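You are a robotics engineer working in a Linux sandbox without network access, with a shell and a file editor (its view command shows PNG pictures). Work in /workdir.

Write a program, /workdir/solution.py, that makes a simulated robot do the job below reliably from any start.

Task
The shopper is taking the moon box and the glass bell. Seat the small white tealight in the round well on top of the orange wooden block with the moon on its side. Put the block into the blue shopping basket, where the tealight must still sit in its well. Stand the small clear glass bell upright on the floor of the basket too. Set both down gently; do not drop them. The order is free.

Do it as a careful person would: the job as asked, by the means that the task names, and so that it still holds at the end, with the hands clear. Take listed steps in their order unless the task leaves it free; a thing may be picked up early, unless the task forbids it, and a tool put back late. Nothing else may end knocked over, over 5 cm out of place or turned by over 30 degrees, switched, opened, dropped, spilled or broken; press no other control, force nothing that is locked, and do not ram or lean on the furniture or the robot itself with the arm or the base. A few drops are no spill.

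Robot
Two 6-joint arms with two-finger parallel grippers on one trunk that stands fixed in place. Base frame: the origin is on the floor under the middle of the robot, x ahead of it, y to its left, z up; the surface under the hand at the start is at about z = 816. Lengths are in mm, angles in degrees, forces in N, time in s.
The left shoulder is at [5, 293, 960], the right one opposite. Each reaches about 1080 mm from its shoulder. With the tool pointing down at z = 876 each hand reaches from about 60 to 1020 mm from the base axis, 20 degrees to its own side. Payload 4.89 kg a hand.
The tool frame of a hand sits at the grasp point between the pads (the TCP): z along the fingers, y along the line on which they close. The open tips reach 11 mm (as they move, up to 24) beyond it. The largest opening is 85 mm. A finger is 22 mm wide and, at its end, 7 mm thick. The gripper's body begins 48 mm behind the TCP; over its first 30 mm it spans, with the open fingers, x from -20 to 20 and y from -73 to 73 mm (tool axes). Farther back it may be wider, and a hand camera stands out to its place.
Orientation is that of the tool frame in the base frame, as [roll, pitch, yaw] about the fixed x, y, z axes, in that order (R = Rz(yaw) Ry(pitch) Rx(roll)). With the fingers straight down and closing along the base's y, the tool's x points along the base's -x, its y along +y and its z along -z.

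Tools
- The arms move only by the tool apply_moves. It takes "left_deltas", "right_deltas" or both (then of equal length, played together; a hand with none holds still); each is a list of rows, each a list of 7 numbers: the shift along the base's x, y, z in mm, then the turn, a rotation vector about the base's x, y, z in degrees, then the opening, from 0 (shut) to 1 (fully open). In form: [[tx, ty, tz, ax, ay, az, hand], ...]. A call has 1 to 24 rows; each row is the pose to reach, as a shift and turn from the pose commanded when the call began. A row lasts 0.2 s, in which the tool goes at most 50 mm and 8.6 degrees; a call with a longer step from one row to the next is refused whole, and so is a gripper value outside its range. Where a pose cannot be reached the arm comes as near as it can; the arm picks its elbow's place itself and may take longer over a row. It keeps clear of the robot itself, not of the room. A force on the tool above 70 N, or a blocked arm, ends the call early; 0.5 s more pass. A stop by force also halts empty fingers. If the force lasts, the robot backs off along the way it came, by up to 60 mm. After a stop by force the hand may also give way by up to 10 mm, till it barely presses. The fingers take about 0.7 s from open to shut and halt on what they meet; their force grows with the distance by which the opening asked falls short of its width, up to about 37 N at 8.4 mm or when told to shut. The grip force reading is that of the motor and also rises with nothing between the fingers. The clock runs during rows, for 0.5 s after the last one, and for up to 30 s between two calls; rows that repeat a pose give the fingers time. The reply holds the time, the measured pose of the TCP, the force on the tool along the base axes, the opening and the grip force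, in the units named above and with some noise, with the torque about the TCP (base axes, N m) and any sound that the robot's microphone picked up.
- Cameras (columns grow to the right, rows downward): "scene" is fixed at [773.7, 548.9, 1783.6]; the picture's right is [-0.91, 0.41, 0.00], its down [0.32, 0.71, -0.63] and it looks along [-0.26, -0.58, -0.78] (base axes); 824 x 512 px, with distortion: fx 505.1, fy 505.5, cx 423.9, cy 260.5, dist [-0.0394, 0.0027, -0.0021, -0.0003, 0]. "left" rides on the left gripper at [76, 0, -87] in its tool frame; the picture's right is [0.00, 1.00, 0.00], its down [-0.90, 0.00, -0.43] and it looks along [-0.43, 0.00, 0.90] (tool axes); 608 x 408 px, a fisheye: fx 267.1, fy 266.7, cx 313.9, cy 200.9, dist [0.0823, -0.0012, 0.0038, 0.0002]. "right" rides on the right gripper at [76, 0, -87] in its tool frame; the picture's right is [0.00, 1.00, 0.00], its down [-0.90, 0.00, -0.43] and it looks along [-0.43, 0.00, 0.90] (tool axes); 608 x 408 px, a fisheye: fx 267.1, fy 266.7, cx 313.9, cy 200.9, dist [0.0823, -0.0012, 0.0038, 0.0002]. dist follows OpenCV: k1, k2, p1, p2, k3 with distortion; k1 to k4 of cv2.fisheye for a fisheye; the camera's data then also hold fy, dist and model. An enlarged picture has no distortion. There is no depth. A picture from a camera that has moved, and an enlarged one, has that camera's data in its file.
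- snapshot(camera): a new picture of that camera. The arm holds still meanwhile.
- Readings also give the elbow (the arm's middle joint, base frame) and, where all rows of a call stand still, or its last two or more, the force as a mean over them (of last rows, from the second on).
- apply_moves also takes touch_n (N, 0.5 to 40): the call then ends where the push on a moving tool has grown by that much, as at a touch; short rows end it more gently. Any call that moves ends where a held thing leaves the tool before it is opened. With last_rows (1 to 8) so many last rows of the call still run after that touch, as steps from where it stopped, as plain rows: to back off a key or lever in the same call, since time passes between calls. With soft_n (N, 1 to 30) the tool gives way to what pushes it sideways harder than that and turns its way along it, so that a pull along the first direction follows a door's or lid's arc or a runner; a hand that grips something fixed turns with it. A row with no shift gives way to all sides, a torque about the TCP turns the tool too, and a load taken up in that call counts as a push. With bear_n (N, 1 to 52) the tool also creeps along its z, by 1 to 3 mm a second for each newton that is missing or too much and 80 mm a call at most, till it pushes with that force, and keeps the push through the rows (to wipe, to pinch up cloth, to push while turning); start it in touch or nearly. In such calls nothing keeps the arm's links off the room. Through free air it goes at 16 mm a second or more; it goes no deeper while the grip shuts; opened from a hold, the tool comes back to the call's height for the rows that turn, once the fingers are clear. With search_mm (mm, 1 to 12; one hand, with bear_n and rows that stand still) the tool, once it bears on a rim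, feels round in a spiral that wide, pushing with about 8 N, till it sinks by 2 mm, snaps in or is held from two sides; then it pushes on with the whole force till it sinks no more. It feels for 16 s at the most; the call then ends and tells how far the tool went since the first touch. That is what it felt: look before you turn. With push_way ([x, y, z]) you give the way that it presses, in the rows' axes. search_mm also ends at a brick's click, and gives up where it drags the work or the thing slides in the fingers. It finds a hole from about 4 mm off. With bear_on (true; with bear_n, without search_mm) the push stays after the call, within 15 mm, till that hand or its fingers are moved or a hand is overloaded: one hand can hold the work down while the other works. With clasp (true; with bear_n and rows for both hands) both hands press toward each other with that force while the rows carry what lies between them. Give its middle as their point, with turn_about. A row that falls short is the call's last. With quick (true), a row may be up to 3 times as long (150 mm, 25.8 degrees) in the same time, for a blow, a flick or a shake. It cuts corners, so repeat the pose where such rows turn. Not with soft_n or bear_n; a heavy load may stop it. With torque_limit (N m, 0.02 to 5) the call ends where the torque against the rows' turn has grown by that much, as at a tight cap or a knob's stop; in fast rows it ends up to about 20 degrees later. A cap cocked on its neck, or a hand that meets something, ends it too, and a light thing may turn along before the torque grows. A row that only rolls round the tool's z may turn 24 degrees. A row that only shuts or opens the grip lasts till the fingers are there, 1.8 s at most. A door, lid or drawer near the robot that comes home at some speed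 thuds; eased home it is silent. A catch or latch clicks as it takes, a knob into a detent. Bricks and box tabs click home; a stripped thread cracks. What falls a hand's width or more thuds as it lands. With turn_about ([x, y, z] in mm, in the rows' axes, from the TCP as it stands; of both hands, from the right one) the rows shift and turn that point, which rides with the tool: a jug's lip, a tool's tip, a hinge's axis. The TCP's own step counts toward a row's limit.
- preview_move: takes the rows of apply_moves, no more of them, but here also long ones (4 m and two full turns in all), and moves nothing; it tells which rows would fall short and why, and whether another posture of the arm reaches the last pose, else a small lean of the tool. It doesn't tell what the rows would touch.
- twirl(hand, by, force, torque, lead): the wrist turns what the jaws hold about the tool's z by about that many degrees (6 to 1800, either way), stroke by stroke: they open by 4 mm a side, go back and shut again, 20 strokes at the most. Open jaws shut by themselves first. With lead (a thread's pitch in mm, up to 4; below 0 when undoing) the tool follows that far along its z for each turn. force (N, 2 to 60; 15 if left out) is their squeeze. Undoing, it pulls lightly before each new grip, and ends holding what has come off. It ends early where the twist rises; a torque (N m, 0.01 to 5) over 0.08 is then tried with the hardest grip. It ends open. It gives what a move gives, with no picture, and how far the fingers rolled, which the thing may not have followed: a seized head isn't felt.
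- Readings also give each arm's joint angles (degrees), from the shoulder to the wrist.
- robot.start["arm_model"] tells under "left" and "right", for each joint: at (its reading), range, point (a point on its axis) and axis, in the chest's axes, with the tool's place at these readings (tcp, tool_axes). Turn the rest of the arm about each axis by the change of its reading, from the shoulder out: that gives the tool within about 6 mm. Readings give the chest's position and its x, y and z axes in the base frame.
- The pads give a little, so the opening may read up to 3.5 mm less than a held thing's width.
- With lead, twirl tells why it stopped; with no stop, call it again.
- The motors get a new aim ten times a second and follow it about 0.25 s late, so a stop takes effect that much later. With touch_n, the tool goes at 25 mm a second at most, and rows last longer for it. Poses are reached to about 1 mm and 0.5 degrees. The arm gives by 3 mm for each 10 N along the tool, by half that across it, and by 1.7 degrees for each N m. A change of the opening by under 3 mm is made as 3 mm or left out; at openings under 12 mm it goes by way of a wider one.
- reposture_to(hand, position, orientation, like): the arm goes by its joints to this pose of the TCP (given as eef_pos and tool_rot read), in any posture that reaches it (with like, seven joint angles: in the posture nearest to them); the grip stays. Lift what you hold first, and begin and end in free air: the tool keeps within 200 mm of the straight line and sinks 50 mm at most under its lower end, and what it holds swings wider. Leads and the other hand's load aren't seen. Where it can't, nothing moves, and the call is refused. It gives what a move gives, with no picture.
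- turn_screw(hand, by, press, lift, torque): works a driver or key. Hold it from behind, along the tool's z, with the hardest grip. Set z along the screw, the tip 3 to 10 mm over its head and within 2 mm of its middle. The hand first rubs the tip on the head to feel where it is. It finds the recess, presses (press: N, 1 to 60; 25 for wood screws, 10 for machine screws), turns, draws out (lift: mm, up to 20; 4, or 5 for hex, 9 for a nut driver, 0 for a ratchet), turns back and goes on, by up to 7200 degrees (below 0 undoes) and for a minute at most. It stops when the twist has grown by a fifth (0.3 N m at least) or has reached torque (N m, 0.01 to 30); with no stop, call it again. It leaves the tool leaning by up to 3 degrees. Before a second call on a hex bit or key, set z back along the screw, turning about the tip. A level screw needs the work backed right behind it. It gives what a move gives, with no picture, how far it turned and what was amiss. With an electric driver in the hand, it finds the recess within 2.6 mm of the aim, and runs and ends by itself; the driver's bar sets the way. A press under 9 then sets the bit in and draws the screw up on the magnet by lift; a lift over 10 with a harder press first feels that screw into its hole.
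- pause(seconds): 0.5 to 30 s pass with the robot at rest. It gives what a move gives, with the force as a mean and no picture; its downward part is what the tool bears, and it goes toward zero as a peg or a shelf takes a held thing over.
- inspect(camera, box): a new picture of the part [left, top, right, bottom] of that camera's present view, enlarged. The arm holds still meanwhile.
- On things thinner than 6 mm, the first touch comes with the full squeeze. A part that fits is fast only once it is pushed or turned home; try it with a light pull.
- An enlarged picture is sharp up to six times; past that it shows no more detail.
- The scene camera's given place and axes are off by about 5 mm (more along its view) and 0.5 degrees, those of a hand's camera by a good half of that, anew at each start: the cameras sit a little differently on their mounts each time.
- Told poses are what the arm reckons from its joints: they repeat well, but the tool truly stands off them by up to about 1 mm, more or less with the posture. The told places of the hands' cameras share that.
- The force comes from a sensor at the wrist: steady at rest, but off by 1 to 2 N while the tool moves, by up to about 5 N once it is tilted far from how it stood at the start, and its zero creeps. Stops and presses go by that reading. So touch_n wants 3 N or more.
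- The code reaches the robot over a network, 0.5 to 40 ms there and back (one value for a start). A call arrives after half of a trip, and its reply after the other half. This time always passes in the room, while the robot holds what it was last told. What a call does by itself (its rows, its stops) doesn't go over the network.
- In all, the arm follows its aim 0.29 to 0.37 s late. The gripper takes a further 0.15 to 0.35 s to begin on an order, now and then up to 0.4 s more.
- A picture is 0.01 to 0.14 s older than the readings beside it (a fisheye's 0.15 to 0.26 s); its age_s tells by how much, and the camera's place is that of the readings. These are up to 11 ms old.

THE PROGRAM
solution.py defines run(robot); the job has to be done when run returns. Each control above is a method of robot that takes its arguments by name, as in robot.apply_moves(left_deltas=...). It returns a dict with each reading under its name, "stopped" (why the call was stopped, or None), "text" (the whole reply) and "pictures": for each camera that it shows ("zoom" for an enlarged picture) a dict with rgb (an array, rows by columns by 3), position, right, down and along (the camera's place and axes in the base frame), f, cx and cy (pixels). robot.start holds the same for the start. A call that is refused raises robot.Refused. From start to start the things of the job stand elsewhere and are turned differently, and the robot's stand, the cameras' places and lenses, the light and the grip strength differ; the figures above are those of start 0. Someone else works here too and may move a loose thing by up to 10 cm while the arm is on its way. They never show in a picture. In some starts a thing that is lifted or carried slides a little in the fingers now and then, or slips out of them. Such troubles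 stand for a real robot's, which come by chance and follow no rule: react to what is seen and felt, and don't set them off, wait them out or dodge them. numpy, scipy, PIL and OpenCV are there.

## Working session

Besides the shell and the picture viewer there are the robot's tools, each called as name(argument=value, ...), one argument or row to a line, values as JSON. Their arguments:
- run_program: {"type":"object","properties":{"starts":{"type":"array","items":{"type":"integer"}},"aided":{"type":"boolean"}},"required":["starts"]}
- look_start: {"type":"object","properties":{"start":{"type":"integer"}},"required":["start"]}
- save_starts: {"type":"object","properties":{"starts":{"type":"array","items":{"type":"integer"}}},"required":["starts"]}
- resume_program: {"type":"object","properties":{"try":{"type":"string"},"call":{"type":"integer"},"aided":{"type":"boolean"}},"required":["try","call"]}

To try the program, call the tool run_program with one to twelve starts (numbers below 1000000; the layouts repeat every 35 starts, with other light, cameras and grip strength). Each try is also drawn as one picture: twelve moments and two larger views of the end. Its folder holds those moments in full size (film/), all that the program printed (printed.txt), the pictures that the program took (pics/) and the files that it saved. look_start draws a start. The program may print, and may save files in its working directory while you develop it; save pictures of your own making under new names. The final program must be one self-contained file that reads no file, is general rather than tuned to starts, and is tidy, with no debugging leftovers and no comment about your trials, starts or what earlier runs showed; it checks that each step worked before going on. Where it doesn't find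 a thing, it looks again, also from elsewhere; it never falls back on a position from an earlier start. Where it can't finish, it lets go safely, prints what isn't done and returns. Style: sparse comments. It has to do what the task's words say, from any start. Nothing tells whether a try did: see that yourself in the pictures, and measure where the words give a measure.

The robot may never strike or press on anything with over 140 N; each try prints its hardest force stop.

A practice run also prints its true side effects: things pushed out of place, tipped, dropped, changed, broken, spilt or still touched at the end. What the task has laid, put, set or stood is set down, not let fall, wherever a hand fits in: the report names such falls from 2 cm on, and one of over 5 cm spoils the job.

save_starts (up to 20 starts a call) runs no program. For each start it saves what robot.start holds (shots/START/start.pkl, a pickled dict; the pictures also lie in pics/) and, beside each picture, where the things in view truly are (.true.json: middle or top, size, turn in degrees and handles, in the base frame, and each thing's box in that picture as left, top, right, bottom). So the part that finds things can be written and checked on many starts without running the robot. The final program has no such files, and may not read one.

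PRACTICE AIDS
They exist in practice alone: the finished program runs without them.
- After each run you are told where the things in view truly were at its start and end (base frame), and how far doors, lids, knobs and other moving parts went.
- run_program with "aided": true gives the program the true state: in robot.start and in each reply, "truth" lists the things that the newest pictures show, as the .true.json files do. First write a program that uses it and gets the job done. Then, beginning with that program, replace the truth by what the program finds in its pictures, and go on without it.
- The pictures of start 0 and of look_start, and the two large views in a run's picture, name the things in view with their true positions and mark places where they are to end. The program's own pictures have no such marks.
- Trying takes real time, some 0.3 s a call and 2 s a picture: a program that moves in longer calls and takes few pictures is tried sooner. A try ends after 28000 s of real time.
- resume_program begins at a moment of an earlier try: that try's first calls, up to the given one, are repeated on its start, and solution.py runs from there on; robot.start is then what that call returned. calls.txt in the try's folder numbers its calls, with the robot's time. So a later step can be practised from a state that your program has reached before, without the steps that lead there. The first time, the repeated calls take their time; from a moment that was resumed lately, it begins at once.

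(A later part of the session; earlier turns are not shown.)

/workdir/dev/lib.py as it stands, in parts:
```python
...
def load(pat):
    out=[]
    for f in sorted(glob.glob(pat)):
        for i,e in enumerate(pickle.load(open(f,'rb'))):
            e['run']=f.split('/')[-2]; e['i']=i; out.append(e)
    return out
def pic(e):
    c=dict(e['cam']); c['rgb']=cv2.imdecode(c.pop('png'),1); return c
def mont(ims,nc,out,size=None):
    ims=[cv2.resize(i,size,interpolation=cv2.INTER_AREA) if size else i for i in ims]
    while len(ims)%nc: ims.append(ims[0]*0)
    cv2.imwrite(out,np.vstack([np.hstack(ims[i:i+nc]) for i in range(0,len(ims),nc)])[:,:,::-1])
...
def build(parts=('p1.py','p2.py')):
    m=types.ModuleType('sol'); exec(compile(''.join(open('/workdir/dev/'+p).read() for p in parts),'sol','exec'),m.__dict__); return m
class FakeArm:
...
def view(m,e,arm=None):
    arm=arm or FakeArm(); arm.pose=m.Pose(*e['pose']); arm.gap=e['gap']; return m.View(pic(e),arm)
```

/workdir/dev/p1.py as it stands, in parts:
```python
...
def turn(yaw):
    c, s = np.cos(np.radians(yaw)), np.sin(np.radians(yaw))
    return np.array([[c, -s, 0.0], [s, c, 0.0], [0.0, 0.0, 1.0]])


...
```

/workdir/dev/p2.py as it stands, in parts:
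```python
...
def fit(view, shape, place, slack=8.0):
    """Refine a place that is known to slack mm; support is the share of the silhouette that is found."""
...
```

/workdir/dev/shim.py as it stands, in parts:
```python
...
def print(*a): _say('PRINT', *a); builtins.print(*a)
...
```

run_program(
  starts=[14,19,22,5,7,9,13,24,18,30],
  aided=true,
)

```text
start 14: the program ran to its end; ended at 246 s after 144 calls; force stops 0; side effects: none; picture: runs/009_start14/film.png
truly, at the start (base frame, mm): tealight middle [952.0, 299.0, 824.0], turned -167.0 degrees; moon box candle well top [839.0, 196.0, 864.0], turned 144.0 degrees; moon box middle [839.0, 196.0, 855.0], turned 149.0 degrees; shopping basket middle [760.0, -397.0, 931.0], turned 46.0 degrees; glass bell middle [666.0, 99.0, 852.0], turned 58.0 degrees; basket top [760.0, -397.0, 820.0], turned 46.0 degrees
truly, at the end (base frame, mm): tealight middle [809.0, -352.0, 876.0], turned -92.0 degrees; moon box candle well top [808.0, -352.0, 868.0], turned -139.0 degrees; moon box middle [808.0, -352.0, 859.0], turned -134.0 degrees; shopping basket middle [760.0, -397.0, 931.0], turned 46.0 degrees; glass bell middle [700.0, -463.0, 856.0], turned 26.0 degrees; basket top [760.0, -397.0, 820.0], turned 46.0 degrees; shopping basket left handle middle [646.0, -512.0, 1050.0], turned to 90.0 degrees (shut 90.0, open -12.0)
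truly, parts that move: shopping basket left handle turns from 90 (shut) to -12 (open) degrees: 90 at the start, 90 to 90 on the way, 90 at the end; shopping basket right handle turns from 90 (shut) to -12 (open) degrees: 90 at the start, 90 to 90 on the way, 90 at the end; cash box catch turns from 0 (shut) to 90 (open) degrees: 0 at the start, 0 to 0 on the way, 0 at the end; cash box lid turns from 0 (shut) to 100 (open) degrees: -0 at the start, -0 to -0 on the way, -0 at the end; cloth drawer slides from 0 (shut) to 340 (open) mm: 0 at the start, 0 to 0 on the way, 0 at the end; ink pad lid turns from 0 (shut) to 180 (open) degrees: 180 at the start, 180 to 180 on the way, 180 at the end; kitchen scale tare button slides from 0 (shut) to 2 (open) mm: -0 at the start, -0 to -0 on the way, -0 at the end; spray bottle trigger turns from 0 (shut) to 20 (open) degrees: -0 at the start, -0 to -0 on the way, -0 at the end
Trying again: the tealight is no longer where it was.
Done.

start 19: the program ran to its end; ended at 299 s after 180 calls; force stops 0; side effects: none; picture: runs/009_start19/film.png
truly, at the start (base frame, mm): tealight middle [886.0, 439.0, 824.0], turned -91.0 degrees; moon box candle well top [751.0, 156.0, 864.0], turned 167.0 degrees; moon box middle [751.0, 156.0, 855.0], turned 172.0 degrees; shopping basket middle [723.0, -298.0, 931.0], turned -45.0 degrees; glass bell middle [606.0, -35.0, 852.0], turned -149.0 degrees; basket top [723.0, -298.0, 820.0], turned -45.0 degrees; shopping basket left handle middle [609.0, -183.0, 1050.0], turned to 90.0 degrees (shut 90.0, open -12.0)
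truly, at the end (base frame, mm): tealight middle [773.0, -345.0, 876.0], turned -143.0 degrees; moon box candle well top [772.0, -345.0, 868.0], turned 131.0 degrees; moon box middle [772.0, -345.0, 859.0], turned 136.0 degrees; shopping basket middle [723.0, -298.0, 931.0], turned -45.0 degrees; glass bell middle [606.0, -35.0, 852.0], turned -149.0 degrees; basket top [723.0, -298.0, 820.0], turned -45.0 degrees; shopping basket left handle middle [609.0, -183.0, 1050.0], turned to 90.0 degrees (shut 90.0, open -12.0)
truly, parts that move: shopping basket left handle turns from 90 (shut) to -12 (open) degrees: 90 at the start, 90 to 90 on the way, 90 at the end; shopping basket right handle turns from 90 (shut) to -12 (open) degrees: 90 at the start, 90 to 90 on the way, 90 at the end; cash box catch turns from 0 (shut) to 90 (open) degrees: 0 at the start, 0 to 0 on the way, 0 at the end; cash box lid turns from 0 (shut) to 100 (open) degrees: -0 at the start, -0 to -0 on the way, -0 at the end; cloth drawer slides from 0 (shut) to 340 (open) mm: 0 at the start, 0 to 0 on the way, 0 at the end; ink pad lid turns from 0 (shut) to 180 (open) degrees: 180 at the start, 180 to 180 on the way, 180 at the end; spray bottle trigger turns from 0 (shut) to 20 (open) degrees: -0 at the start, -0 to -0 on the way, -0 at the end; kitchen scale tare button slides from 0 (shut) to 2 (open) mm: -0 at the start, -0 to -0 on the way, -0 at the end
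Trying again: the right hand has no free way to [605. -34. 939.].
Trying again: the right hand has no free way to [605. -34. 939.].
Trying again: the right hand has no free way to [605. -34. 939.].
Trying again: the right hand has no free way to [605. -33. 939.].
Trying again: the right hand has no free way to [605. -34. 939.].
Trying again: the right hand has no free way to [605. -33. 939.].
Trying again: the right hand has no free way to [606. -34. 939.].
Trying again: the right hand has no free way to [605. -34. 939.].
Trying again: the right hand has no free way to [605. -34. 939.].
Trying again: the right hand has no free way to [605. -34. 939.].
Trying again: the right hand has no free way to [605. -34. 939.].
Trying again: the right hand has no free way to [605. -34. 939.].
Trying again: the right hand has no free way to [605. -34. 939.].
Not done: the bell is not in the basket.

start 22: the program ran to its end; ended at 207 s after 120 calls; force stops 0; side effects: glass bell is still touched; picture: runs/009_start22/film.png
truly, at the start (base frame, mm): tealight middle [946.0, 409.0, 824.0], turned 171.0 degrees; moon box candle well top [791.0, 243.0, 864.0], turned -33.0 degrees; moon box middle [791.0, 243.0, 855.0], turned -28.0 degrees; shopping basket middle [743.0, -270.0, 931.0], turned -58.0 degrees; glass bell middle [530.0, -74.0, 852.0], turned 50.0 degrees; basket top [743.0, -270.0, 820.0], turned -58.0 degrees; shopping basket left handle middle [659.0, -131.0, 1050.0], turned to 90.0 degrees (shut 90.0, open -12.0)
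truly, at the end (base frame, mm): tealight middle [694.0, -228.0, 876.0], turned 148.0 degrees; moon box candle well top [693.0, -228.0, 868.0], turned -64.0 degrees; moon box middle [693.0, -228.0, 859.0], turned -59.0 degrees; shopping basket middle [743.0, -270.0, 931.0], turned -58.0 degrees; glass bell middle [529.0, -73.0, 872.0], turned 51.0 degrees; shopping basket left handle middle [659.0, -131.0, 1050.0], turned to 90.0 degrees (shut 90.0, open -12.0); cash box catch middle [797.0, 64.0, 854.0], turned to 0.0 degrees (shut 0.0, open 90.0); cash box lid middle [911.0, 51.0, 888.0], turned to -0.0 degrees (shut 0.0, open 100.0); cash box middle [914.0, 48.0, 842.0], turned -135.0 degrees
truly, parts that move: shopping basket left handle turns from 90 (shut) to -12 (open) degrees: 90 at the start, 90 to 90 on the way, 90 at the end; shopping basket right handle turns from 90 (shut) to -12 (open) degrees: 90 at the start, 90 to 90 on the way, 90 at the end; cash box catch turns from 0 (shut) to 90 (open) degrees: 0 at the start, 0 to 0 on the way, 0 at the end; cash box lid turns from 0 (shut) to 100 (open) degrees: -0 at the start, -0 to -0 on the way, -0 at the end; cloth drawer slides from 0 (shut) to 340 (open) mm: 0 at the start, 0 to 0 on the way, 0 at the end; ink pad lid turns from 0 (shut) to 180 (open) degrees: 180 at the start, 180 to 180 on the way, 180 at the end; kitchen scale tare button slides from 0 (shut) to 2 (open) mm: -0 at the start, -0 to -0 on the way, -0 at the end; spray bottle trigger turns from 0 (shut) to 20 (open) degrees: -0 at the start, -0 to -0 on the way, -0 at the end
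Trying again: the right hand has no free way to [ 782. -326. 1150.].
Trying again: the right hand has no free way to [530. -74. 936.].
Trying again: the right hand has no free way to [530. -74. 936.].
Trying again: the right hand has no free way to [530. -74. 936.].
Trying again: the right hand has no free way to [530. -74. 936.].
Trying again: the right hand has no free way to [530. -74. 936.].
Trying again: the right hand has no free way to [530. -74. 936.].
Trying again: the right hand has no free way to [530. -74. 936.].
Trying again: the right hand has no free way to [530. -74. 936.].
Trying again: the right hand has no free way to [530. -74. 936.].
Trying again: the right hand has no free way to [530. -74. 936.].
Trying again: the right hand has no free way to [530. -74. 936.].
Trying again: the right hand has no free way to [530. -74. 936.].
While leaving: the right hand has no free way to [530. -74. 936.].
While leaving: the right hand has no free way to [ 330. -450. 1280.].
Not done: the bell is not in the basket.

start 5: the program ran to its end; ended at 205 s after 117 calls; force stops 0; side effects: none; picture: runs/009_start5/film.png
truly, at the start (base frame, mm): tealight middle [899.0, 436.0, 824.0], turned 68.0 degrees; moon box candle well top [712.0, 190.0, 864.0], turned 101.0 degrees; moon box middle [712.0, 190.0, 855.0], turned 106.0 degrees; shopping basket middle [736.0, -269.0, 931.0], turned 139.0 degrees; glass bell middle [429.0, 118.0, 852.0], turned -126.0 degrees; basket top [736.0, -269.0, 820.0], turned 139.0 degrees; shopping basket right handle middle [614.0, -163.0, 1050.0], turned to 90.0 degrees (shut 90.0, open -12.0)
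truly, at the end (base frame, mm): tealight middle [785.0, -315.0, 876.0], turned 98.0 degrees; moon box candle well top [784.0, -315.0, 868.0], turned 134.0 degrees; moon box middle [784.0, -315.0, 859.0], turned 139.0 degrees; shopping basket middle [736.0, -269.0, 931.0], turned 139.0 degrees; glass bell middle [669.0, -210.0, 856.0], turned -120.0 degrees; basket top [736.0, -269.0, 820.0], turned 139.0 degrees
truly, parts that move: shopping basket right handle turns from 90 (shut) to -12 (open) degrees: 90 at the start, 90 to 90 on the way, 90 at the end; shopping basket left handle turns from 90 (shut) to -12 (open) degrees: 90 at the start, 90 to 90 on the way, 90 at the end; cash box catch turns from 0 (shut) to 90 (open) degrees: 0 at the start, 0 to 0 on the way, 0 at the end; cash box lid turns from 0 (shut) to 100 (open) degrees: -0 at the start, -0 to -0 on the way, -0 at the end; cloth drawer slides from 0 (shut) to 340 (open) mm: 0 at the start, 0 to 0 on the way, 0 at the end; ink pad lid turns from 0 (shut) to 180 (open) degrees: 180 at the start, 180 to 180 on the way, 180 at the end; spray bottle trigger turns from 0 (shut) to 20 (open) degrees: -0 at the start, -0 to -0 on the way, -0 at the end; kitchen scale tare button slides from 0 (shut) to 2 (open) mm: -0 at the start, -0 to -0 on the way, -0 at the end
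Done.

start 7: the program ran to its end; ended at 177 s after 103 calls; force stops 0; side effects: none; picture: runs/009_start7/film.png
truly, at the start (base frame, mm): tealight middle [798.0, 217.0, 824.0], turned 73.0 degrees; moon box candle well top [576.0, 109.0, 864.0], turned 144.0 degrees; moon box middle [576.0, 109.0, 855.0], turned 149.0 degrees; shopping basket middle [753.0, -337.0, 931.0], turned -40.0 degrees; glass bell middle [763.0, 35.0, 852.0], turned 112.0 degrees; basket top [753.0, -337.0, 820.0], turned -40.0 degrees; shopping basket left handle middle [630.0, -233.0, 1050.0], turned to 90.0 degrees (shut 90.0, open -12.0)
truly, at the end (base frame, mm): tealight middle [704.0, -296.0, 876.0], turned 54.0 degrees; moon box middle [708.0, -297.0, 859.0], turned 140.0 degrees; shopping basket middle [753.0, -337.0, 931.0], turned -40.0 degrees; glass bell middle [792.0, -400.0, 856.0], turned 93.0 degrees; shopping basket left handle middle [630.0, -233.0, 1050.0], turned to 90.0 degrees (shut 90.0, open -12.0)
truly, parts that move: shopping basket left handle turns from 90 (shut) to -12 (open) degrees: 90 at the start, 90 to 90 on the way, 90 at the end; shopping basket right handle turns from 90 (shut) to -12 (open) degrees: 90 at the start, 90 to 90 on the way, 90 at the end; cash box catch turns from 0 (shut) to 90 (open) degrees: 0 at the start, 0 to 0 on the way, 0 at the end; cash box lid turns from 0 (shut) to 100 (open) degrees: -0 at the start, -0 to -0 on the way, -0 at the end; cloth drawer slides from 0 (shut) to 340 (open) mm: 0 at the start, 0 to 0 on the way, 0 at the end; ink pad lid turns from 0 (shut) to 180 (open) degrees: 180 at the start, 180 to 180 on the way, 180 at the end; spray bottle trigger turns from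 0 (shut) to 20 (open) degrees: -0 at the start, -0 to -0 on the way, -0 at the end
Done.

start 9: the program ran to its end; ended at 201 s after 117 calls; force stops 0; side effects: none; picture: runs/009_start9/film.png
truly, at the start (base frame, mm): tealight middle [798.0, 476.0, 824.0], turned 124.0 degrees; moon box candle well top [620.0, 186.0, 864.0], turned 39.0 degrees; moon box middle [620.0, 186.0, 855.0], turned 44.0 degrees; shopping basket middle [723.0, -228.0, 931.0], turned -45.0 degrees; glass bell middle [578.0, 275.0, 852.0], turned -129.0 degrees; basket top [723.0, -228.0, 820.0], turned -45.0 degrees; shopping basket left handle middle [609.0, -112.0, 1050.0], turned to 90.0 degrees (shut 90.0, open -12.0)
truly, at the end (base frame, mm): tealight middle [770.0, -276.0, 876.0], turned 114.0 degrees; moon box candle well top [771.0, -276.0, 868.0], turned 40.0 degrees; moon box middle [771.0, -276.0, 859.0], turned 45.0 degrees; shopping basket middle [723.0, -228.0, 931.0], turned -45.0 degrees; glass bell middle [661.0, -202.0, 856.0], turned -119.0 degrees
truly, parts that move: shopping basket left handle turns from 90 (shut) to -12 (open) degrees: 90 at the start, 90 to 90 on the way, 90 at the end; shopping basket right handle turns from 90 (shut) to -12 (open) degrees: 90 at the start, 90 to 90 on the way, 90 at the end; cash box catch turns from 0 (shut) to 90 (open) degrees: 0 at the start, 0 to 0 on the way, 0 at the end; cash box lid turns from 0 (shut) to 100 (open) degrees: -0 at the start, -0 to -0 on the way, -0 at the end; cloth drawer slides from 0 (shut) to 340 (open) mm: 0 at the start, 0 to 0 on the way, 0 at the end; ink pad lid turns from 0 (shut) to 180 (open) degrees: 180 at the start, 180 to 180 on the way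, 180 at the end; spray bottle trigger turns from 0 (shut) to 20 (open) degrees: -0 at the start, -0 to -0 on the way, -0 at the end
Trying again: the glass bell is no longer where it was.
Done.

start 13: the program ran to its end; ended at 190 s after 114 calls; force stops 0; side effects: none; picture: runs/009_start13/film.png
truly, at the start (base frame, mm): tealight middle [761.0, 353.0, 824.0], turned 35.0 degrees; moon box candle well top [651.0, -90.0, 864.0], turned -21.0 degrees; moon box middle [651.0, -90.0, 855.0], turned -16.0 degrees; shopping basket middle [728.0, -361.0, 931.0], turned -133.0 degrees; glass bell middle [723.0, 46.0, 852.0], turned -29.0 degrees; basket top [728.0, -361.0, 820.0], turned -133.0 degrees; shopping basket right handle middle [618.0, -481.0, 1050.0], turned to 90.0 degrees (shut 90.0, open -12.0); shopping basket left handle middle [839.0, -243.0, 1050.0], turned to 90.0 degrees (shut 90.0, open -12.0)
truly, at the end (base frame, mm): tealight middle [777.0, -317.0, 876.0], turned 135.0 degrees; moon box candle well top [777.0, -316.0, 868.0], turned 132.0 degrees; moon box middle [777.0, -316.0, 859.0], turned 137.0 degrees; shopping basket middle [728.0, -361.0, 931.0], turned -133.0 degrees; glass bell middle [673.0, -432.0, 856.0], turned -87.0 degrees; basket top [728.0, -361.0, 820.0], turned -133.0 degrees; shopping basket right handle middle [618.0, -481.0, 1050.0], turned to 90.0 degrees (shut 90.0, open -12.0)
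truly, parts that move: shopping basket right handle turns from 90 (shut) to -12 (open) degrees: 90 at the start, 90 to 90 on the way, 90 at the end; shopping basket left handle turns from 90 (shut) to -12 (open) degrees: 90 at the start, 90 to 90 on the way, 90 at the end; cash box catch turns from 0 (shut) to 90 (open) degrees: 0 at the start, 0 to 0 on the way, 0 at the end; cash box lid turns from 0 (shut) to 100 (open) degrees: -0 at the start, -0 to -0 on the way, -0 at the end; spray bottle trigger turns from 0 (shut) to 20 (open) degrees: -0 at the start, -0 to -0 on the way, -0 at the end; cloth drawer slides from 0 (shut) to 340 (open) mm: 0 at the start, 0 to 0 on the way, 0 at the end; ink pad lid turns from 0 (shut) to 180 (open) degrees: 180 at the start, 180 to 180 on the way, 180 at the end
Trying again: the glass bell is no longer where it was.
Done.

start 24: the program ran to its end; ended at 196 s after 120 calls; force stops 0; side effects: none; picture: runs/009_start24/film.png
truly, at the start (base frame, mm): tealight middle [634.0, 160.0, 824.0], turned -162.0 degrees; moon box candle well top [615.0, 38.0, 864.0], turned 14.0 degrees; moon box middle [615.0, 38.0, 855.0], turned 19.0 degrees; shopping basket middle [723.0, -369.0, 931.0], turned -45.0 degrees; glass bell middle [429.0, -262.0, 852.0], turned 30.0 degrees; basket top [723.0, -369.0, 820.0], turned -45.0 degrees; shopping basket left handle middle [609.0, -254.0, 1050.0], turned to 90.0 degrees (shut 90.0, open -12.0)
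truly, at the end (base frame, mm): tealight middle [675.0, -328.0, 876.0], turned -150.0 degrees; moon box candle well top [675.0, -328.0, 868.0], turned 40.0 degrees; moon box middle [675.0, -328.0, 859.0], turned 45.0 degrees; shopping basket middle [723.0, -369.0, 931.0], turned -45.0 degrees; glass bell middle [770.0, -419.0, 856.0], turned 57.0 degrees; shopping basket left handle middle [609.0, -254.0, 1050.0], turned to 90.0 degrees (shut 90.0, open -12.0)
truly, parts that move: shopping basket left handle turns from 90 (shut) to -12 (open) degrees: 90 at the start, 90 to 90 on the way, 90 at the end; shopping basket right handle turns from 90 (shut) to -12 (open) degrees: 90 at the start, 90 to 90 on the way, 90 at the end; cash box catch turns from 0 (shut) to 90 (open) degrees: 0 at the start, 0 to 0 on the way, 0 at the end; cash box lid turns from 0 (shut) to 100 (open) degrees: -0 at the start, -0 to -0 on the way, -0 at the end; cloth drawer slides from 0 (shut) to 340 (open) mm: 0 at the start, 0 to 0 on the way, 0 at the end; ink pad lid turns from 0 (shut) to 180 (open) degrees: 180 at the start, 180 to 180 on the way, 180 at the end; spray bottle trigger turns from 0 (shut) to 20 (open) degrees: -0 at the start, -0 to -0 on the way, -0 at the end
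Trying again: the tealight is no longer where it was.
Done.

start 18: the program ran to its end; ended at 265 s after 150 calls; force stops 0; side effects: none; picture: runs/009_start18/film.png
truly, at the start (base frame, mm): tealight middle [952.0, 429.0, 824.0], turned 125.0 degrees; moon box candle well top [740.0, 164.0, 864.0], turned -173.0 degrees; moon box middle [740.0, 164.0, 855.0], turned -168.0 degrees; shopping basket middle [752.0, -300.0, 931.0], turned 147.0 degrees; glass bell middle [552.0, 36.0, 852.0], turned 122.0 degrees; basket top [752.0, -300.0, 820.0], turned 147.0 degrees; shopping basket right handle middle [615.0, -214.0, 1050.0], turned to 90.0 degrees (shut 90.0, open -12.0)
truly, at the end (base frame, mm): tealight middle [700.0, -268.0, 876.0], turned 152.0 degrees; moon box candle well top [702.0, -268.0, 868.0], turned -128.0 degrees; moon box middle [702.0, -268.0, 859.0], turned -123.0 degrees; shopping basket middle [752.0, -300.0, 931.0], turned 147.0 degrees; glass bell middle [830.0, -351.0, 856.0], turned 148.0 degrees; basket top [752.0, -300.0, 820.0], turned 147.0 degrees; shopping basket right handle middle [615.0, -214.0, 1050.0], turned to 90.0 degrees (shut 90.0, open -12.0)
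truly, parts that move: shopping basket right handle turns from 90 (shut) to -12 (open) degrees: 90 at the start, 90 to 90 on the way, 90 at the end; shopping basket left handle turns from 90 (shut) to -12 (open) degrees: 90 at the start, 90 to 90 on the way, 90 at the end; cash box catch turns from 0 (shut) to 90 (open) degrees: 0 at the start, 0 to 0 on the way, 0 at the end; cash box lid turns from 0 (shut) to 100 (open) degrees: -0 at the start, -0 to -0 on the way, -0 at the end; cloth drawer slides from 0 (shut) to 340 (open) mm: 0 at the start, 0 to 0 on the way, 0 at the end; spray bottle trigger turns from 0 (shut) to 20 (open) degrees: -0 at the start, -0 to -0 on the way, -0 at the end; ink pad lid turns from 0 (shut) to 180 (open) degrees: 180 at the start, 180 to 180 on the way, 180 at the end
Trying again: the fingers did not close on the tealight.
Done.

start 30: the program ran to its end; ended at 177 s after 106 calls; force stops 0; side effects: none; picture: runs/009_start30/film.png
truly, at the start (base frame, mm): tealight middle [790.0, 330.0, 824.0], turned 18.0 degrees; moon box candle well top [553.0, 157.0, 864.0], turned -141.0 degrees; moon box middle [553.0, 157.0, 855.0], turned -136.0 degrees; shopping basket middle [683.0, -315.0, 931.0], turned -46.0 degrees; glass bell middle [636.0, 220.0, 852.0], turned -27.0 degrees; basket top [683.0, -315.0, 820.0], turned -46.0 degrees; shopping basket left handle middle [571.0, -199.0, 1050.0], turned to 90.0 degrees (shut 90.0, open -12.0)
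truly, at the end (base frame, mm): tealight middle [729.0, -369.0, 876.0], turned 13.0 degrees; moon box candle well top [730.0, -367.0, 868.0], turned -141.0 degrees; moon box middle [730.0, -367.0, 859.0], turned -136.0 degrees; shopping basket middle [683.0, -315.0, 931.0], turned -46.0 degrees; glass bell middle [623.0, -254.0, 856.0], turned -22.0 degrees; basket top [683.0, -315.0, 820.0], turned -46.0 degrees; shopping basket left handle middle [571.0, -199.0, 1050.0], turned to 90.0 degrees (shut 90.0, open -12.0)
truly, parts that move: shopping basket left handle turns from 90 (shut) to -12 (open) degrees: 90 at the start, 90 to 90 on the way, 90 at the end; shopping basket right handle turns from 90 (shut) to -12 (open) degrees: 90 at the start, 90 to 90 on the way, 90 at the end; cash box catch turns from 0 (shut) to 90 (open) degrees: 0 at the start, 0 to 0 on the way, 0 at the end; cash box lid turns from 0 (shut) to 100 (open) degrees: -0 at the start, -0 to -0 on the way, -0 at the end; cloth drawer slides from 0 (shut) to 340 (open) mm: 0 at the start, 0 to 0 on the way, 0 at the end; ink pad lid turns from 0 (shut) to 180 (open) degrees: 180 at the start, 180 to 180 on the way, 180 at the end; spray bottle trigger turns from 0 (shut) to 20 (open) degrees: -0 at the start, -0 to -0 on the way, -0 at the end
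Done.
```

```bash
cd /workdir; grep -v "truth\|candidates" runs/009_start19/out.txt | sed -n '/glass bell/,$p' | head -12 | cut -c1-200; echo; grep -v "candidates" runs/009_start22/out.txt | sed -n '/sight right glass bell/,$p' | head -24 | cut -c1-180; echo; grep -v "candidates" runs/009_start18/out.txt | grep -B12 -A12 "PRINT Try" | cut -c1-180; echo;  grep -v "candidates" runs/009_start13/out.txt | grep -B8 -A6 "PRINT Try" | cut -c1-180
```

```text
 177.0 sight right glass bell [603.7, -42.4, 0.0, 816.0] -39.58 -> Fit[604.9, -33.0, 0.0, 816.0] 0.80/1.00 
 180.6 look right 30 Pose[564.8, -13.7, 963.0] 84 0
 180.6 sight right glass bell [604.9, -33.0, 0.0, 816.0] 60.42 -> Fit[605.4, -34.7, 0.0, 816.0] 0.91/1.00 
 180.6 accept right glass bell [Fit[604.9, -33.0, 0.0, 816.0] 0.80/1.00 Fit[605.4, -34.7, 0.0, 816.0] 0.91/1.00] -> True [-1.9, 0.1, -0.7, -0.1, -0.0, 0.0][605.2, -33.8, 0.0, 816.0]
 180.6 plan_grip right glass bell 8 -> Pose[605.2, -33.8, 881.0] -96 -4 
 180.6 plan_grip right glass bell 8 -> Pose[605.2, -33.8, 881.0] -96 -4 
 182.7 set_gap right 50.00 -> None 50.4
 182.7 PRINT Trying again: the right hand has no free way to [605. -34. 939.].
 184.7 set_gap right 85.00 -> None 85.2
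 185.6 look right 31 Pose[564.8, -13.7, 963.0] 81 0
 185.6 sight right glass bell [605.2, -33.8, 0.0, 816.0] 57.40 -> Fit[605.3, -34.5, 0.0, 816.0] 0.93/1.00 
 189.3 look right 32 Pose[605.5, 5.6, 963.2] -19 0

 191.1 sight right glass bell [528.8, -74.3, 0.0, 816.0] -64.28 -> Fit[529.8, -72.5, 0.0, 816.0] 0.74/1.00 
 194.9 look right 34 Pose[529.2, -52.2, 963.2] 59 -0
 194.9 sight right glass bell [529.8, -72.5, 0.0, 816.0] 35.72 -> Fit[529.6, -74.6, 0.0, 816.0] 0.97/1.00 
 194.9 accept right glass bell [Fit[529.8, -72.5, 0.0, 816.0] 0.74/1.00 Fit[529.6, -74.6, 0.0, 816.0] 0.97/1.00] -> True [0.7, -0.8, -2.2, 0.1, -0.0, -0.0][529.7, -73.5, 0.0, 816.0
 194.9 plan_grip right glass bell 8 -> Pose[529.7, -73.5, 881.0] -7 0 
 194.9 plan_grip right glass bell 8 -> Pose[529.7, -73.5, 881.0] -7 0 
 196.9 set_gap right 50.00 -> None 50.5
 200.6 look right 35 Pose[529.6, -74.0, 938.1] -7 -0
 200.6 still_there right glass bell -> Fit[528.5, -73.9, 0.0, 816.0] 0.78/1.00 
 204.0 feel right Pose[529.7, -73.5, 881.0] -7 0 5.00 -> False Pose[529.9, -73.4, 881.1] -7 -0
 204.0 look right 36 Pose[529.9, -73.4, 881.1] -7 -0
 204.0 still_there right glass bell -> Fit[528.4, -73.5, 0.0, 816.0] 0.84/1.00 
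 204.0   truth glass bell [530.0, -73.0, 852.0] 51.0 tilt 0 [330.7, 450.0, 1280.0] [529.9, -73.3, 881.2]
 206.1 set_gap right 0 -> None 7.5
 206.1   truth glass bell [529.0, -73.0, 872.0] 51.0 tilt 0 [330.7, 450.0, 1280.0] [529.8, -73.3, 900.9]
 207.3 take right glass bell 8 -> Pose[529.7, -73.5, 881.0] -7 0 
 207.3 plan_packing right glass bell -> Pose[782.0, -326.3, 885.2] 31 0 
 207.3 PRINT Trying again: the right hand has no free way to [ 782. -326. 1150.].
 207.3 PRINT Trying again: the right hand has no free way to [530. -74. 936.].
 207.3 PRINT Trying again: the right hand has no free way to [530. -74. 936.].
 207.3 PRINT Trying again: the right hand has no free way to [530. -74. 936.].
 207.3 PRINT Trying again: the right hand has no free way to [530. -74. 936.].
 207.3 PRINT Trying again: the right hand has no free way to [530. -74. 936.].
 207.3 PRINT Trying again: the right hand has no free way to [530. -74. 936.].

  90.7 accept left tealight [Fit[953.4, 430.3, 0.0, 816.0] 1.00/1.00 Fit[952.1, 430.2, 0.0, 816.0] 1.00/1.00] -> True [1.9, 1.0, -3.2, 0.0, 0.1, 0.0][952.7, 430.3, 0.0, 816.0]
  90.7 plan_grip left tealight 4 -> Pose[952.7, 430.3, 840.4] 9 0 
  90.7 plan_grip left tealight 4 -> Pose[952.7, 430.3, 840.4] 9 0 
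  92.7 set_gap left 54.00 -> None 54.3
  92.7   truth tealight [954.0, 450.0, 824.0] 124.0 tilt 0 [952.4, 430.2, 880.8] [330.0, -449.4, 1280.4]
  94.2   truth tealight [955.0, 456.0, 824.0] 124.0 tilt 0 None None
  94.2 look left 19 Pose[952.4, 430.2, 880.8] 9 0
  94.2 still_there left tealight -> Fit[950.9, 429.2, 0.0, 816.0] 0.95/1.00 
  94.2   truth tealight [959.0, 487.0, 824.0] 125.0 tilt 0 [952.9, 430.2, 862.5] [329.9, -449.4, 1280.4]
  99.4 feel left Pose[952.7, 430.3, 826.4] 9 0 3.00 -> True Pose[952.3, 430.1, 844.8] 9 0
 104.0 set_gap left 0 -> None 0.0
 105.7 set_gap left 54.00 -> None 54.0
 105.7 PRINT Trying again: the fingers did not close on the tealight.
 109.5 set_gap left 85.00 -> None 85.2
 111.8 look left 20 Pose[740.7, 165.9, 963.1] -10 -0
 111.8 sight left moon box [740.8, 165.4, 12.6, 816.0] -0.13 -> Fit[738.8, 164.2, 12.8, 816.0] 1.00/1.00 
 115.4 look left 21 Pose[739.1, 163.4, 963.0] 90 0
 115.4 sight left moon box [738.8, 164.2, 12.8, 816.0] 99.87 -> Fit[740.4, 165.4, 13.1, 816.0] 1.00/1.00 
 115.4 accept left moon box [Fit[738.8, 164.2, 12.8, 816.0] 1.00/1.00 Fit[740.4, 165.4, 13.1, 816.0] 1.00/1.00] -> True [1.9, 1.0, -3.2, 0.0, 0.1, 0.0][739.6, 164.8, 13.1, 816.0]
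 115.4 light_in_well view21 [739.6, 164.8, 13.1, 816.0] -> False 
 115.4 plan_grip left moon box 0 -> Pose[739.6, 164.8, 876.0] 103 0 
 115.4 plan_grip right moon box 4 -> Pose[739.6, 164.8, 876.0] 13 -4 
 118.0 look left 22 Pose[931.3, 430.9, 963.2] 109 0
 118.0 sight left tealight [952.7, 430.3, 0.0, 816.0] 99.98 -> Fit[959.5, 489.1, 0.0, 816.0] 0.83/1.00 
 121.5 look left 23 Pose[920.4, 488.9, 962.8] 13 -0

 133.1 sight right glass bell [722.8, 45.3, 0.0, 816.0] -50.11 -> Fit[722.2, 47.1, 0.0, 816.0] 0.82/1.00 
 133.1 accept right glass bell [Fit[722.8, 45.3, 0.0, 816.0] 0.82/1.00 Fit[722.2, 47.1, 0.0, 816.0] 0.82/1.00] -> True [1.3, -4.3, -0.3, -0.1, 0.0, 0.2][722.5, 46.2, 0.0, 816.0]
 133.1 plan_grip right glass bell 8 -> Pose[722.5, 46.2, 881.0] -34 0 
 133.1 plan_grip right glass bell 8 -> Pose[722.5, 46.2, 881.0] -34 0 
 134.7 set_gap right 50.00 -> None 50.3
 134.7   truth glass bell [724.0, 105.0, 853.0] -30.0 tilt 0 [330.8, 449.6, 1280.7] [722.5, 46.6, 938.8]
 135.9 look right 22 Pose[722.5, 46.6, 938.8] -34 0
 135.9 still_there right glass bell -> None 
 135.9 PRINT Trying again: the glass bell is no longer where it was.
 135.9   truth glass bell [725.0, 112.0, 852.0] -30.0 tilt 0 [330.9, 449.6, 1280.7] [722.5, 46.4, 957.6]
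 138.4 set_gap right 85.00 -> None 85.2
 139.2 look right 23 Pose[722.5, 46.6, 962.9] -34 0
 139.2 sight right glass bell [722.5, 46.2, 0.0, 816.0] -59.92 -> Fit[723.9, 112.5, 0.0, 816.0] 0.80/1.00 
 142.9 look right 24 Pose[724.1, 112.5, 963.2] 70 -0
 142.9 sight right glass bell [723.9, 112.5, 0.0, 816.0] 40.08 -> Fit[723.9, 111.2, 0.0, 816.0] 0.80/1.00 
```

```bash
cd /workdir; cat > dev/slides.py <<'EOF'
import sys,re,glob,ast,numpy as np
for d in sorted(glob.glob('/workdir/runs/'+sys.argv[1]+'*')):
    held=None; offs=[]; out=[]
    for line in open(d+'/out.txt'):
        m=re.match(r'\s*([\d.]+) take (left|right) (tealight|moon box|glass bell)',line)
        if m: held=(m[2],m[3]); offs=[]; continue
        if held and (' set_gap ' in line or 'PRINT' in line):
            if len(offs)>1:
                o=np.array(offs[:-1] if len(offs)>2 else offs); out.append('%s dz %.0f..%.0f r %.0f tilt %d'%(held[1][:4],o[:,0].min(),o[:,0].max(),o[:,1].max(),o[:,2].max()))
            held=None
        m=re.match(r'\s*([\d.]+)\s+truth (tealight|moon box|glass bell) (\[.*?\]) (\S+) tilt (\S+) (\[.*?\]) (\[.*?\])',line)
        if m and held and m[2]==held[1]:
            c=np.array(ast.literal_eval(m[3])); p=np.array(ast.literal_eval(m[6] if held[0]=='left' else m[7]))
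            offs.append((c[2]-p[2],np.hypot(*(c-p)[:2]),float(m[5])))
    print(d.split('/')[-1],' | '.join(out))
EOF
python3 dev/slides.py 009; grep -h "STOP\|SOUND" runs/009*/out.txt | cut -c1-200 | head
```

```text
009_start13 teal dz -27..-26 r 2 tilt 1 | moon dz -21..-20 r 1 tilt 1 | glas dz -29..-28 r 2 tilt 0
009_start14 moon dz -22..-22 r 1 tilt 0 | teal dz -26..-26 r 1 tilt 1 | moon dz -22..-21 r 1 tilt 1 | glas dz -28..-27 r 1 tilt 1
009_start18 teal dz -26..-25 r 1 tilt 0 | moon dz -22..-21 r 2 tilt 1 | glas dz -29..-28 r 1 tilt 0
009_start19 moon dz -20..-20 r 1 tilt 0 | teal dz -26..-26 r 1 tilt 1 | moon dz -21..-20 r 1 tilt 1
009_start22 moon dz -21..-21 r 1 tilt 1 | teal dz -27..-26 r 1 tilt 1 | moon dz -21..-20 r 1 tilt 1
009_start24 teal dz -26..-25 r 2 tilt 1 | moon dz -22..-21 r 1 tilt 1 | glas dz -29..-28 r 3 tilt 1
009_start30 teal dz -27..-26 r 1 tilt 1 | moon dz -22..-21 r 1 tilt 1 | glas dz -30..-29 r 2 tilt 0
009_start5 teal dz -26..-25 r 1 tilt 1 | moon dz -21..-21 r 1 tilt 0 | glas dz -28..-27 r 2 tilt 1
009_start7 teal dz -26..-26 r 4 tilt 1 | moon dz -21..-21 r 2 tilt 0 | glas dz -30..-28 r 1 tilt 0
009_start9 teal dz -27..-27 r 1 tilt 0 | moon dz -22..-21 r 1 tilt 0 | glas dz -29..-28 r 1 tilt 0
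```

```bash
cd /workdir; grep -v "candidates" runs/009_start7/out.txt | sed -n '/sight left tealight/,/set_gap left 46/p' | cut -c1-170; grep "accept left moon" runs/009_start7/out.txt | cut -c1-220; for s in 13 14 18 19 22 24 30 5 7 9; do echo $s $(grep "fit_basket" runs/009_start$s/out.txt | grep -v "\[view-1\] \[" | sed -n '2,4p' | sed 's/.*-> //') $(grep -m1 "truth shopping" runs/009_start$s/out.txt | cut -c1-70); done
```

```text
  33.1 sight left tealight [790.6, 216.3, 0.0, 816.0] -110.00 -> Fit[801.5, 216.1, 0.0, 816.0] 1.00/1.00 
  36.7 look left 7 Pose[801.2, 215.9, 963.6] -15 0
  36.7 sight left tealight [801.5, 216.1, 0.0, 816.0] -10.00 -> Fit[797.9, 214.6, 0.0, 816.0] 1.00/1.00 
  36.7 accept left tealight [Fit[801.5, 216.1, 0.0, 816.0] 1.00/1.00 Fit[797.9, 214.6, 0.0, 816.0] 1.00/1.00] -> True [-3.7, 2.1, -6.1, -0.1, -0.1, -0.0][799.7, 215.3, 0.
  36.7 plan_grip left tealight 4 -> Pose[799.7, 215.3, 840.4] -5 0 
  36.7 plan_grip left tealight 4 -> Pose[799.7, 215.3, 840.4] -5 0 
  38.4 set_gap left 54.00 -> None 54.3
  40.1 look left 8 Pose[800.3, 215.3, 881.5] -6 0
  40.1 still_there left tealight -> Fit[797.4, 214.5, 0.0, 816.0] 1.00/1.00 
  43.9 feel left Pose[799.7, 215.3, 826.4] -5 0 3.00 -> True Pose[800.2, 215.9, 836.6] -5 0
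  46.6   truth tealight [798.0, 216.0, 824.0] 73.0 tilt 0 [800.1, 214.6, 850.2] [329.8, -449.8, 1279.4]
  48.1 set_gap left 0 -> None 37.6
  48.1   truth tealight [797.0, 217.0, 845.0] 74.0 tilt 0 [799.4, 215.8, 870.8] [329.9, -449.8, 1279.4]
  49.5 take left tealight 4 -> Pose[799.7, 215.3, 850.5] -5 0 
  49.5   truth tealight [574.0, 109.0, 988.0] 61.0 tilt 0 [576.1, 106.8, 1013.7] [329.7, -449.8, 1279.4]
  52.8 look left 9 Pose[576.1, 106.8, 1013.7] -18 0
  52.8 plan_seating left 0 -> Pose[574.6, 105.3, 917.4] -19 0 
  52.8   truth tealight [572.0, 107.0, 938.0] 60.0 tilt 0 [574.4, 105.8, 964.3] [329.9, -449.8, 1279.4]
  54.0 look left 10 Pose[574.4, 105.8, 964.3] -19 -0
  54.0 still_there left moon box -> Fit[575.4, 107.6, -31.1, 816.0] 0.58/0.58 
  54.0   truth tealight [573.0, 109.0, 909.0] 60.0 tilt 0 [575.9, 107.5, 934.7] [329.8, -449.8, 1279.4]
  55.4   truth tealight [573.0, 109.0, 908.0] 60.0 tilt 0 [575.8, 107.3, 933.8] [329.9, -449.8, 1279.3]
  56.2   truth tealight [572.0, 109.0, 909.0] 60.0 tilt 1 [575.0, 107.8, 934.9] [329.8, -449.8, 1279.4]
  57.1   truth tealight [572.0, 109.0, 891.0] 60.0 tilt 0 [575.2, 107.4, 916.9] [329.8, -449.8, 1279.4]
  60.7 feel left Pose[575.4, 107.6, 910.3] -19 0 1.50 -> True Pose[575.2, 107.4, 916.9] -19 -0
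  60.7 look left 11 Pose[575.2, 107.4, 916.9] -19 -0
  60.7 still_there left moon box 0.30 -> Fit[576.3, 107.5, -31.1, 816.0] 0.61/0.61 
  60.7 lower_into_well left -> True 
  60.7   truth tealight [572.0, 109.0, 872.0] 64.0 tilt 0 [575.2, 107.4, 917.0] [329.9, -449.8, 1279.3]
  62.1 set_gap left 46 -> None 46.4
  30.9 accept left moon box [Fit[576.8, 107.1, -30.4, 816.0] 0.98/1.00 Fit[576.3, 107.6, -31.7, 816.0] 1.00/1.00 Fit[576.1, 107.3, -31.7, 816.0] 1.00/1.00] -> True [-3.7, 2.1, -6.1, -0.1, -0.1, -0.0][576.4, 107.3, -31.7,
13 [[733.0, -364.9, 47.4] 0.90] [[731.1, -358.6, 46.5] 1.00] [[728.7, -361.8, 46.2] 1.00]
14 [[762.8, -397.8, 45.8] 0.93] [[762.1, -394.7, 45.1] 0.86] [[761.8, -399.6, 45.2] 0.87]
18 [[754.5, -302.5, 147.2] 0.93] [[754.7, -298.2, 148.0] 0.94] [[750.3, -299.7, 147.1] 0.98]
19 [[725.7, -298.9, 135.7] 0.88] [[727.6, -302.0, 135.5] 0.95]
22 [[748.3, -270.7, -58.7] 0.84] [[742.6, -266.8, -58.8] 1.00]
24 [[722.1, -374.7, 135.1] 0.98] [[719.9, -367.1, 135.2] 1.00] [[726.8, -367.3, 133.6] 0.87]
30 [[684.5, -320.2, 134.3] 0.91] [[684.5, -314.0, 134.3] 0.86] [[685.8, -315.3, 134.1] 0.95]
5 [[735.7, -271.7, 138.3] 0.86] [[738.0, -268.7, 138.7] 0.89] [[736.8, -270.2, 138.3] 0.98]
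7 [[758.6, -339.6, -39.9] 0.89] [[754.6, -336.9, -39.2] 1.00] [[758.4, -340.4, -39.9] 0.96]
9 [[725.0, -229.6, -44.9] 0.97] [[725.9, -229.7, -45.4] 0.93] [[721.5, -227.6, -45.4] 1.00]
```

```bash
cd /workdir; cat dev/lib.py; head -c 1200 runs/009_start7/calls.txt | cut -c1-150
```

```text
import pickle,glob,cv2,numpy as np
def load(pat):
    out=[]
    for f in sorted(glob.glob(pat)):
        for i,e in enumerate(pickle.load(open(f,'rb'))):
            e['run']=f.split('/')[-2]; e['i']=i; out.append(e)
    return out
def pic(e):
    c=dict(e['cam']); c['rgb']=cv2.imdecode(c.pop('png'),1); return c
def mont(ims,nc,out,size=None):
    ims=[cv2.resize(i,size,interpolation=cv2.INTER_AREA) if size else i for i in ims]
    while len(ims)%nc: ims.append(ims[0]*0)
    cv2.imwrite(out,np.vstack([np.hstack(ims[i:i+nc]) for i in range(0,len(ims),nc)])[:,:,::-1])
def lab(im,t):
    im=np.ascontiguousarray(im); cv2.putText(im,t,(3,16),0,0.55,(255,0,0),2); return im
import types,sys
def build(parts=('p1.py','p2.py')):
    m=types.ModuleType('sol'); exec(compile(''.join(open('/workdir/dev/'+p).read() for p in parts),'sol','exec'),m.__dict__); return m
class FakeArm:
    def __init__(s): s.mount=np.zeros(6); s.sightings=[]
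def view(m,e,arm=None):
    arm=arm or FakeArm(); arm.pose=m.Pose(*e['pose']); arm.gap=e['gap']; return m.View(pic(e),arm)
1 2.5 s apply_moves
2 5.3 s apply_moves
3 5.3 s snapshot
4 8.5 s apply_moves
5 8.5 s snapshot
6 11.7 s apply_moves
7 11.7 s snapshot
8 13.8 s apply_moves
9 13.8 s snapshot
10 23.3 s apply_moves
11 23.3 s snapshot
12 27.1 s apply_moves
13 27.1 s snapshot
14 30.9 s apply_moves
15 30.9 s snapshot
16 33.1 s apply_moves
17 33.1 s snapshot
18 36.7 s apply_moves
19 36.7 s snapshot
20 38.4 s apply_moves
21 40.1 s apply_moves
22 40.1 s snapshot
23 41.2 s apply_moves
24 43.9 s apply_moves
25 44.8 s apply_moves
26 45.7 s apply_moves
27 46.6 s apply_moves
28 48.1 s apply_moves
29 49.5 s apply_moves
30 52.8 s apply_moves
31 52.8 s snapshot
32 54.0 s apply_moves
33 54.0 s snapshot
34 55.4 s apply_moves
35 56.2 s apply_moves
36 57.1 s apply_moves
37 60.7 s apply_moves
38 60.7 s snapshot
39 62.1 s apply_moves
40 63.4 s apply_moves
41 65.0 s apply_moves
42 66.0 s apply_moves
43 66.0 s snapshot
44 69.3 s apply_moves
45 74.0 s apply_moves
46 74.1 s snapshot
47 77.9 s apply_moves
48 77.9 s snapshot
49 81.7 s apply_moves
50 81.7 s snapshot
51 83.1 s apply_moves
52 85.2 s apply_moves
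53 85.2 s snapshot
54 86.3 s apply_moves
55 88.6 s apply_moves
56 88.6 s snapshot
57 90.9 s apply_moves
58 92.2 s apply_m
```

```bash
cd /workdir/dev; cat > t_held.py <<'EOF'
from lib import *
m=build(); ims=[]
for e in load('/workdir/runs/009*/log.pkl'):
    if e['load']!='tealight': continue
    a=FakeArm(); a.mount=e['mount']; v=view(m,e,a); p=e['pose'][0]; t=np.array(e['truth']['tealight']['centre'])
    f=m.fit(v,m.LIGHT,(p[0],p[1],0,p[2]-34.4),6)
    R=m.turn(e['pose'][1])[:2,:2]
    print(e['run'],e['i'],'z %.0f'%p[2],'fit',np.round((f.place[:2]-p[:2])@R,1),'truth',np.round((t[:2]-p[:2])@R,1),'hang %.1f'%(p[2]-t[2]+8),'sup %.2f/%.2f'%(f.support,f.edges.share))
    if len(ims)<6:
        im=pic(e)['rgb'].copy()
        for q in f.edges.pixels: cv2.circle(im,tuple(int(c) for c in q),1,(255,0,0),-1)
        ims.append(im[100:400,150:470])
mont(ims,3,'a.jpg')
EOF
python3 t_held.py
```

```text
009_start13 9 z 1014 fit [-0.5  0.5] truth [-1.8 -0.7] hang 34.1 sup 0.28/0.53
009_start13 10 z 965 fit [-0.6 -0.4] truth [-0.9 -0.6] hang 34.0 sup 0.34/0.53
009_start13 11 z 917 fit [-0.8  1.4] truth [-1.6 -0.7] hang 34.1 sup 0.49/0.53
009_start14 23 z 1015 fit [0. 0.] truth [0.6 0.1] hang 34.0 sup 0.00/0.50
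009_start14 24 z 964 fit [-3.7 -0.7] truth [-0.6  0.3] hang 33.8 sup 0.29/0.53
009_start14 25 z 917 fit [ 2.  -0.2] truth [-0.9 -0. ] hang 34.1 sup 0.51/0.51
009_start18 25 z 1013 fit [3.5 1.2] truth [ 0.2 -0.2] hang 33.4 sup 0.27/0.53
009_start18 26 z 966 fit [1.5 0.7] truth [ 0.8 -0.5] hang 33.3 sup 0.24/0.53
009_start18 27 z 917 fit [2.8 1.1] truth [ 0.6 -0.6] hang 33.6 sup 0.40/0.53
009_start19 18 z 1014 fit [ 4.8 -3.7] truth [0.6 0.6] hang 33.9 sup 0.19/0.53
009_start19 19 z 966 fit [1.7 1. ] truth [ 0.8 -0.1] hang 34.5 sup 0.22/0.51
009_start19 20 z 917 fit [2.3 1.2] truth [0.6 0. ] hang 33.8 sup 0.41/0.52
009_start22 22 z 1013 fit [1.8 3.9] truth [-0.4 -0. ] hang 33.8 sup 0.26/0.53
009_start22 23 z 966 fit [1.5 1.1] truth [ 0.4 -0.2] hang 34.2 sup 0.21/0.53
009_start22 24 z 917 fit [2.1 1.5] truth [-0.8  0.4] hang 34.6 sup 0.39/0.53
009_start24 14 z 1014 fit [3.8 0.4] truth [1.2 0.2] hang 33.9 sup 0.15/0.53
009_start24 15 z 965 fit [-3.6 -0.4] truth [ 1.4 -0.5] hang 33.2 sup 0.00/0.53
009_start24 16 z 916 fit [1.2 0.1] truth [ 1.2 -0.6] hang 33.4 sup 0.42/0.52
009_start30 9 z 1014 fit [0.2 0.4] truth [ 0.3 -0.2] hang 35.0 sup 0.27/0.50
009_start30 10 z 964 fit [0.2 0.4] truth [0.4 0.1] hang 34.5 sup 0.22/0.50
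009_start30 11 z 917 fit [0.1 1.5] truth [ 0.4 -0.1] hang 34.9 sup 0.42/0.52
009_start5 14 z 1014 fit [ 2.2 -0.4] truth [ 0.  -0.3] hang 33.3 sup 0.42/0.53
009_start5 15 z 964 fit [ 2.2 -0.2] truth [-0.9  0.3] hang 33.5 sup 0.33/0.52
009_start5 16 z 917 fit [1.1 0.6] truth [-0.5 -0.7] hang 33.7 sup 0.43/0.52
009_start7 9 z 1014 fit [-2.2 -0.1] truth [-2.7  1.4] hang 33.7 sup 0.16/0.52
009_start7 10 z 964 fit [-1.5 -0.7] truth [-2.7  0.4] hang 34.3 sup 0.28/0.52
009_start7 11 z 917 fit [-0.7 -0.5] truth [-3.5  0.5] hang 33.9 sup 0.50/0.53
009_start9 9 z 1014 fit [-1.  -0.4] truth [-0.7  0.1] hang 35.1 sup 0.40/0.53
009_start9 10 z 965 fit [-1.4 -0.3] truth [-0.8  0.1] hang 35.7 sup 0.48/0.52
009_start9 11 z 918 fit [-1.5 -0.4] truth [-0.8  0.3] hang 34.9 sup 0.42/0.53
```

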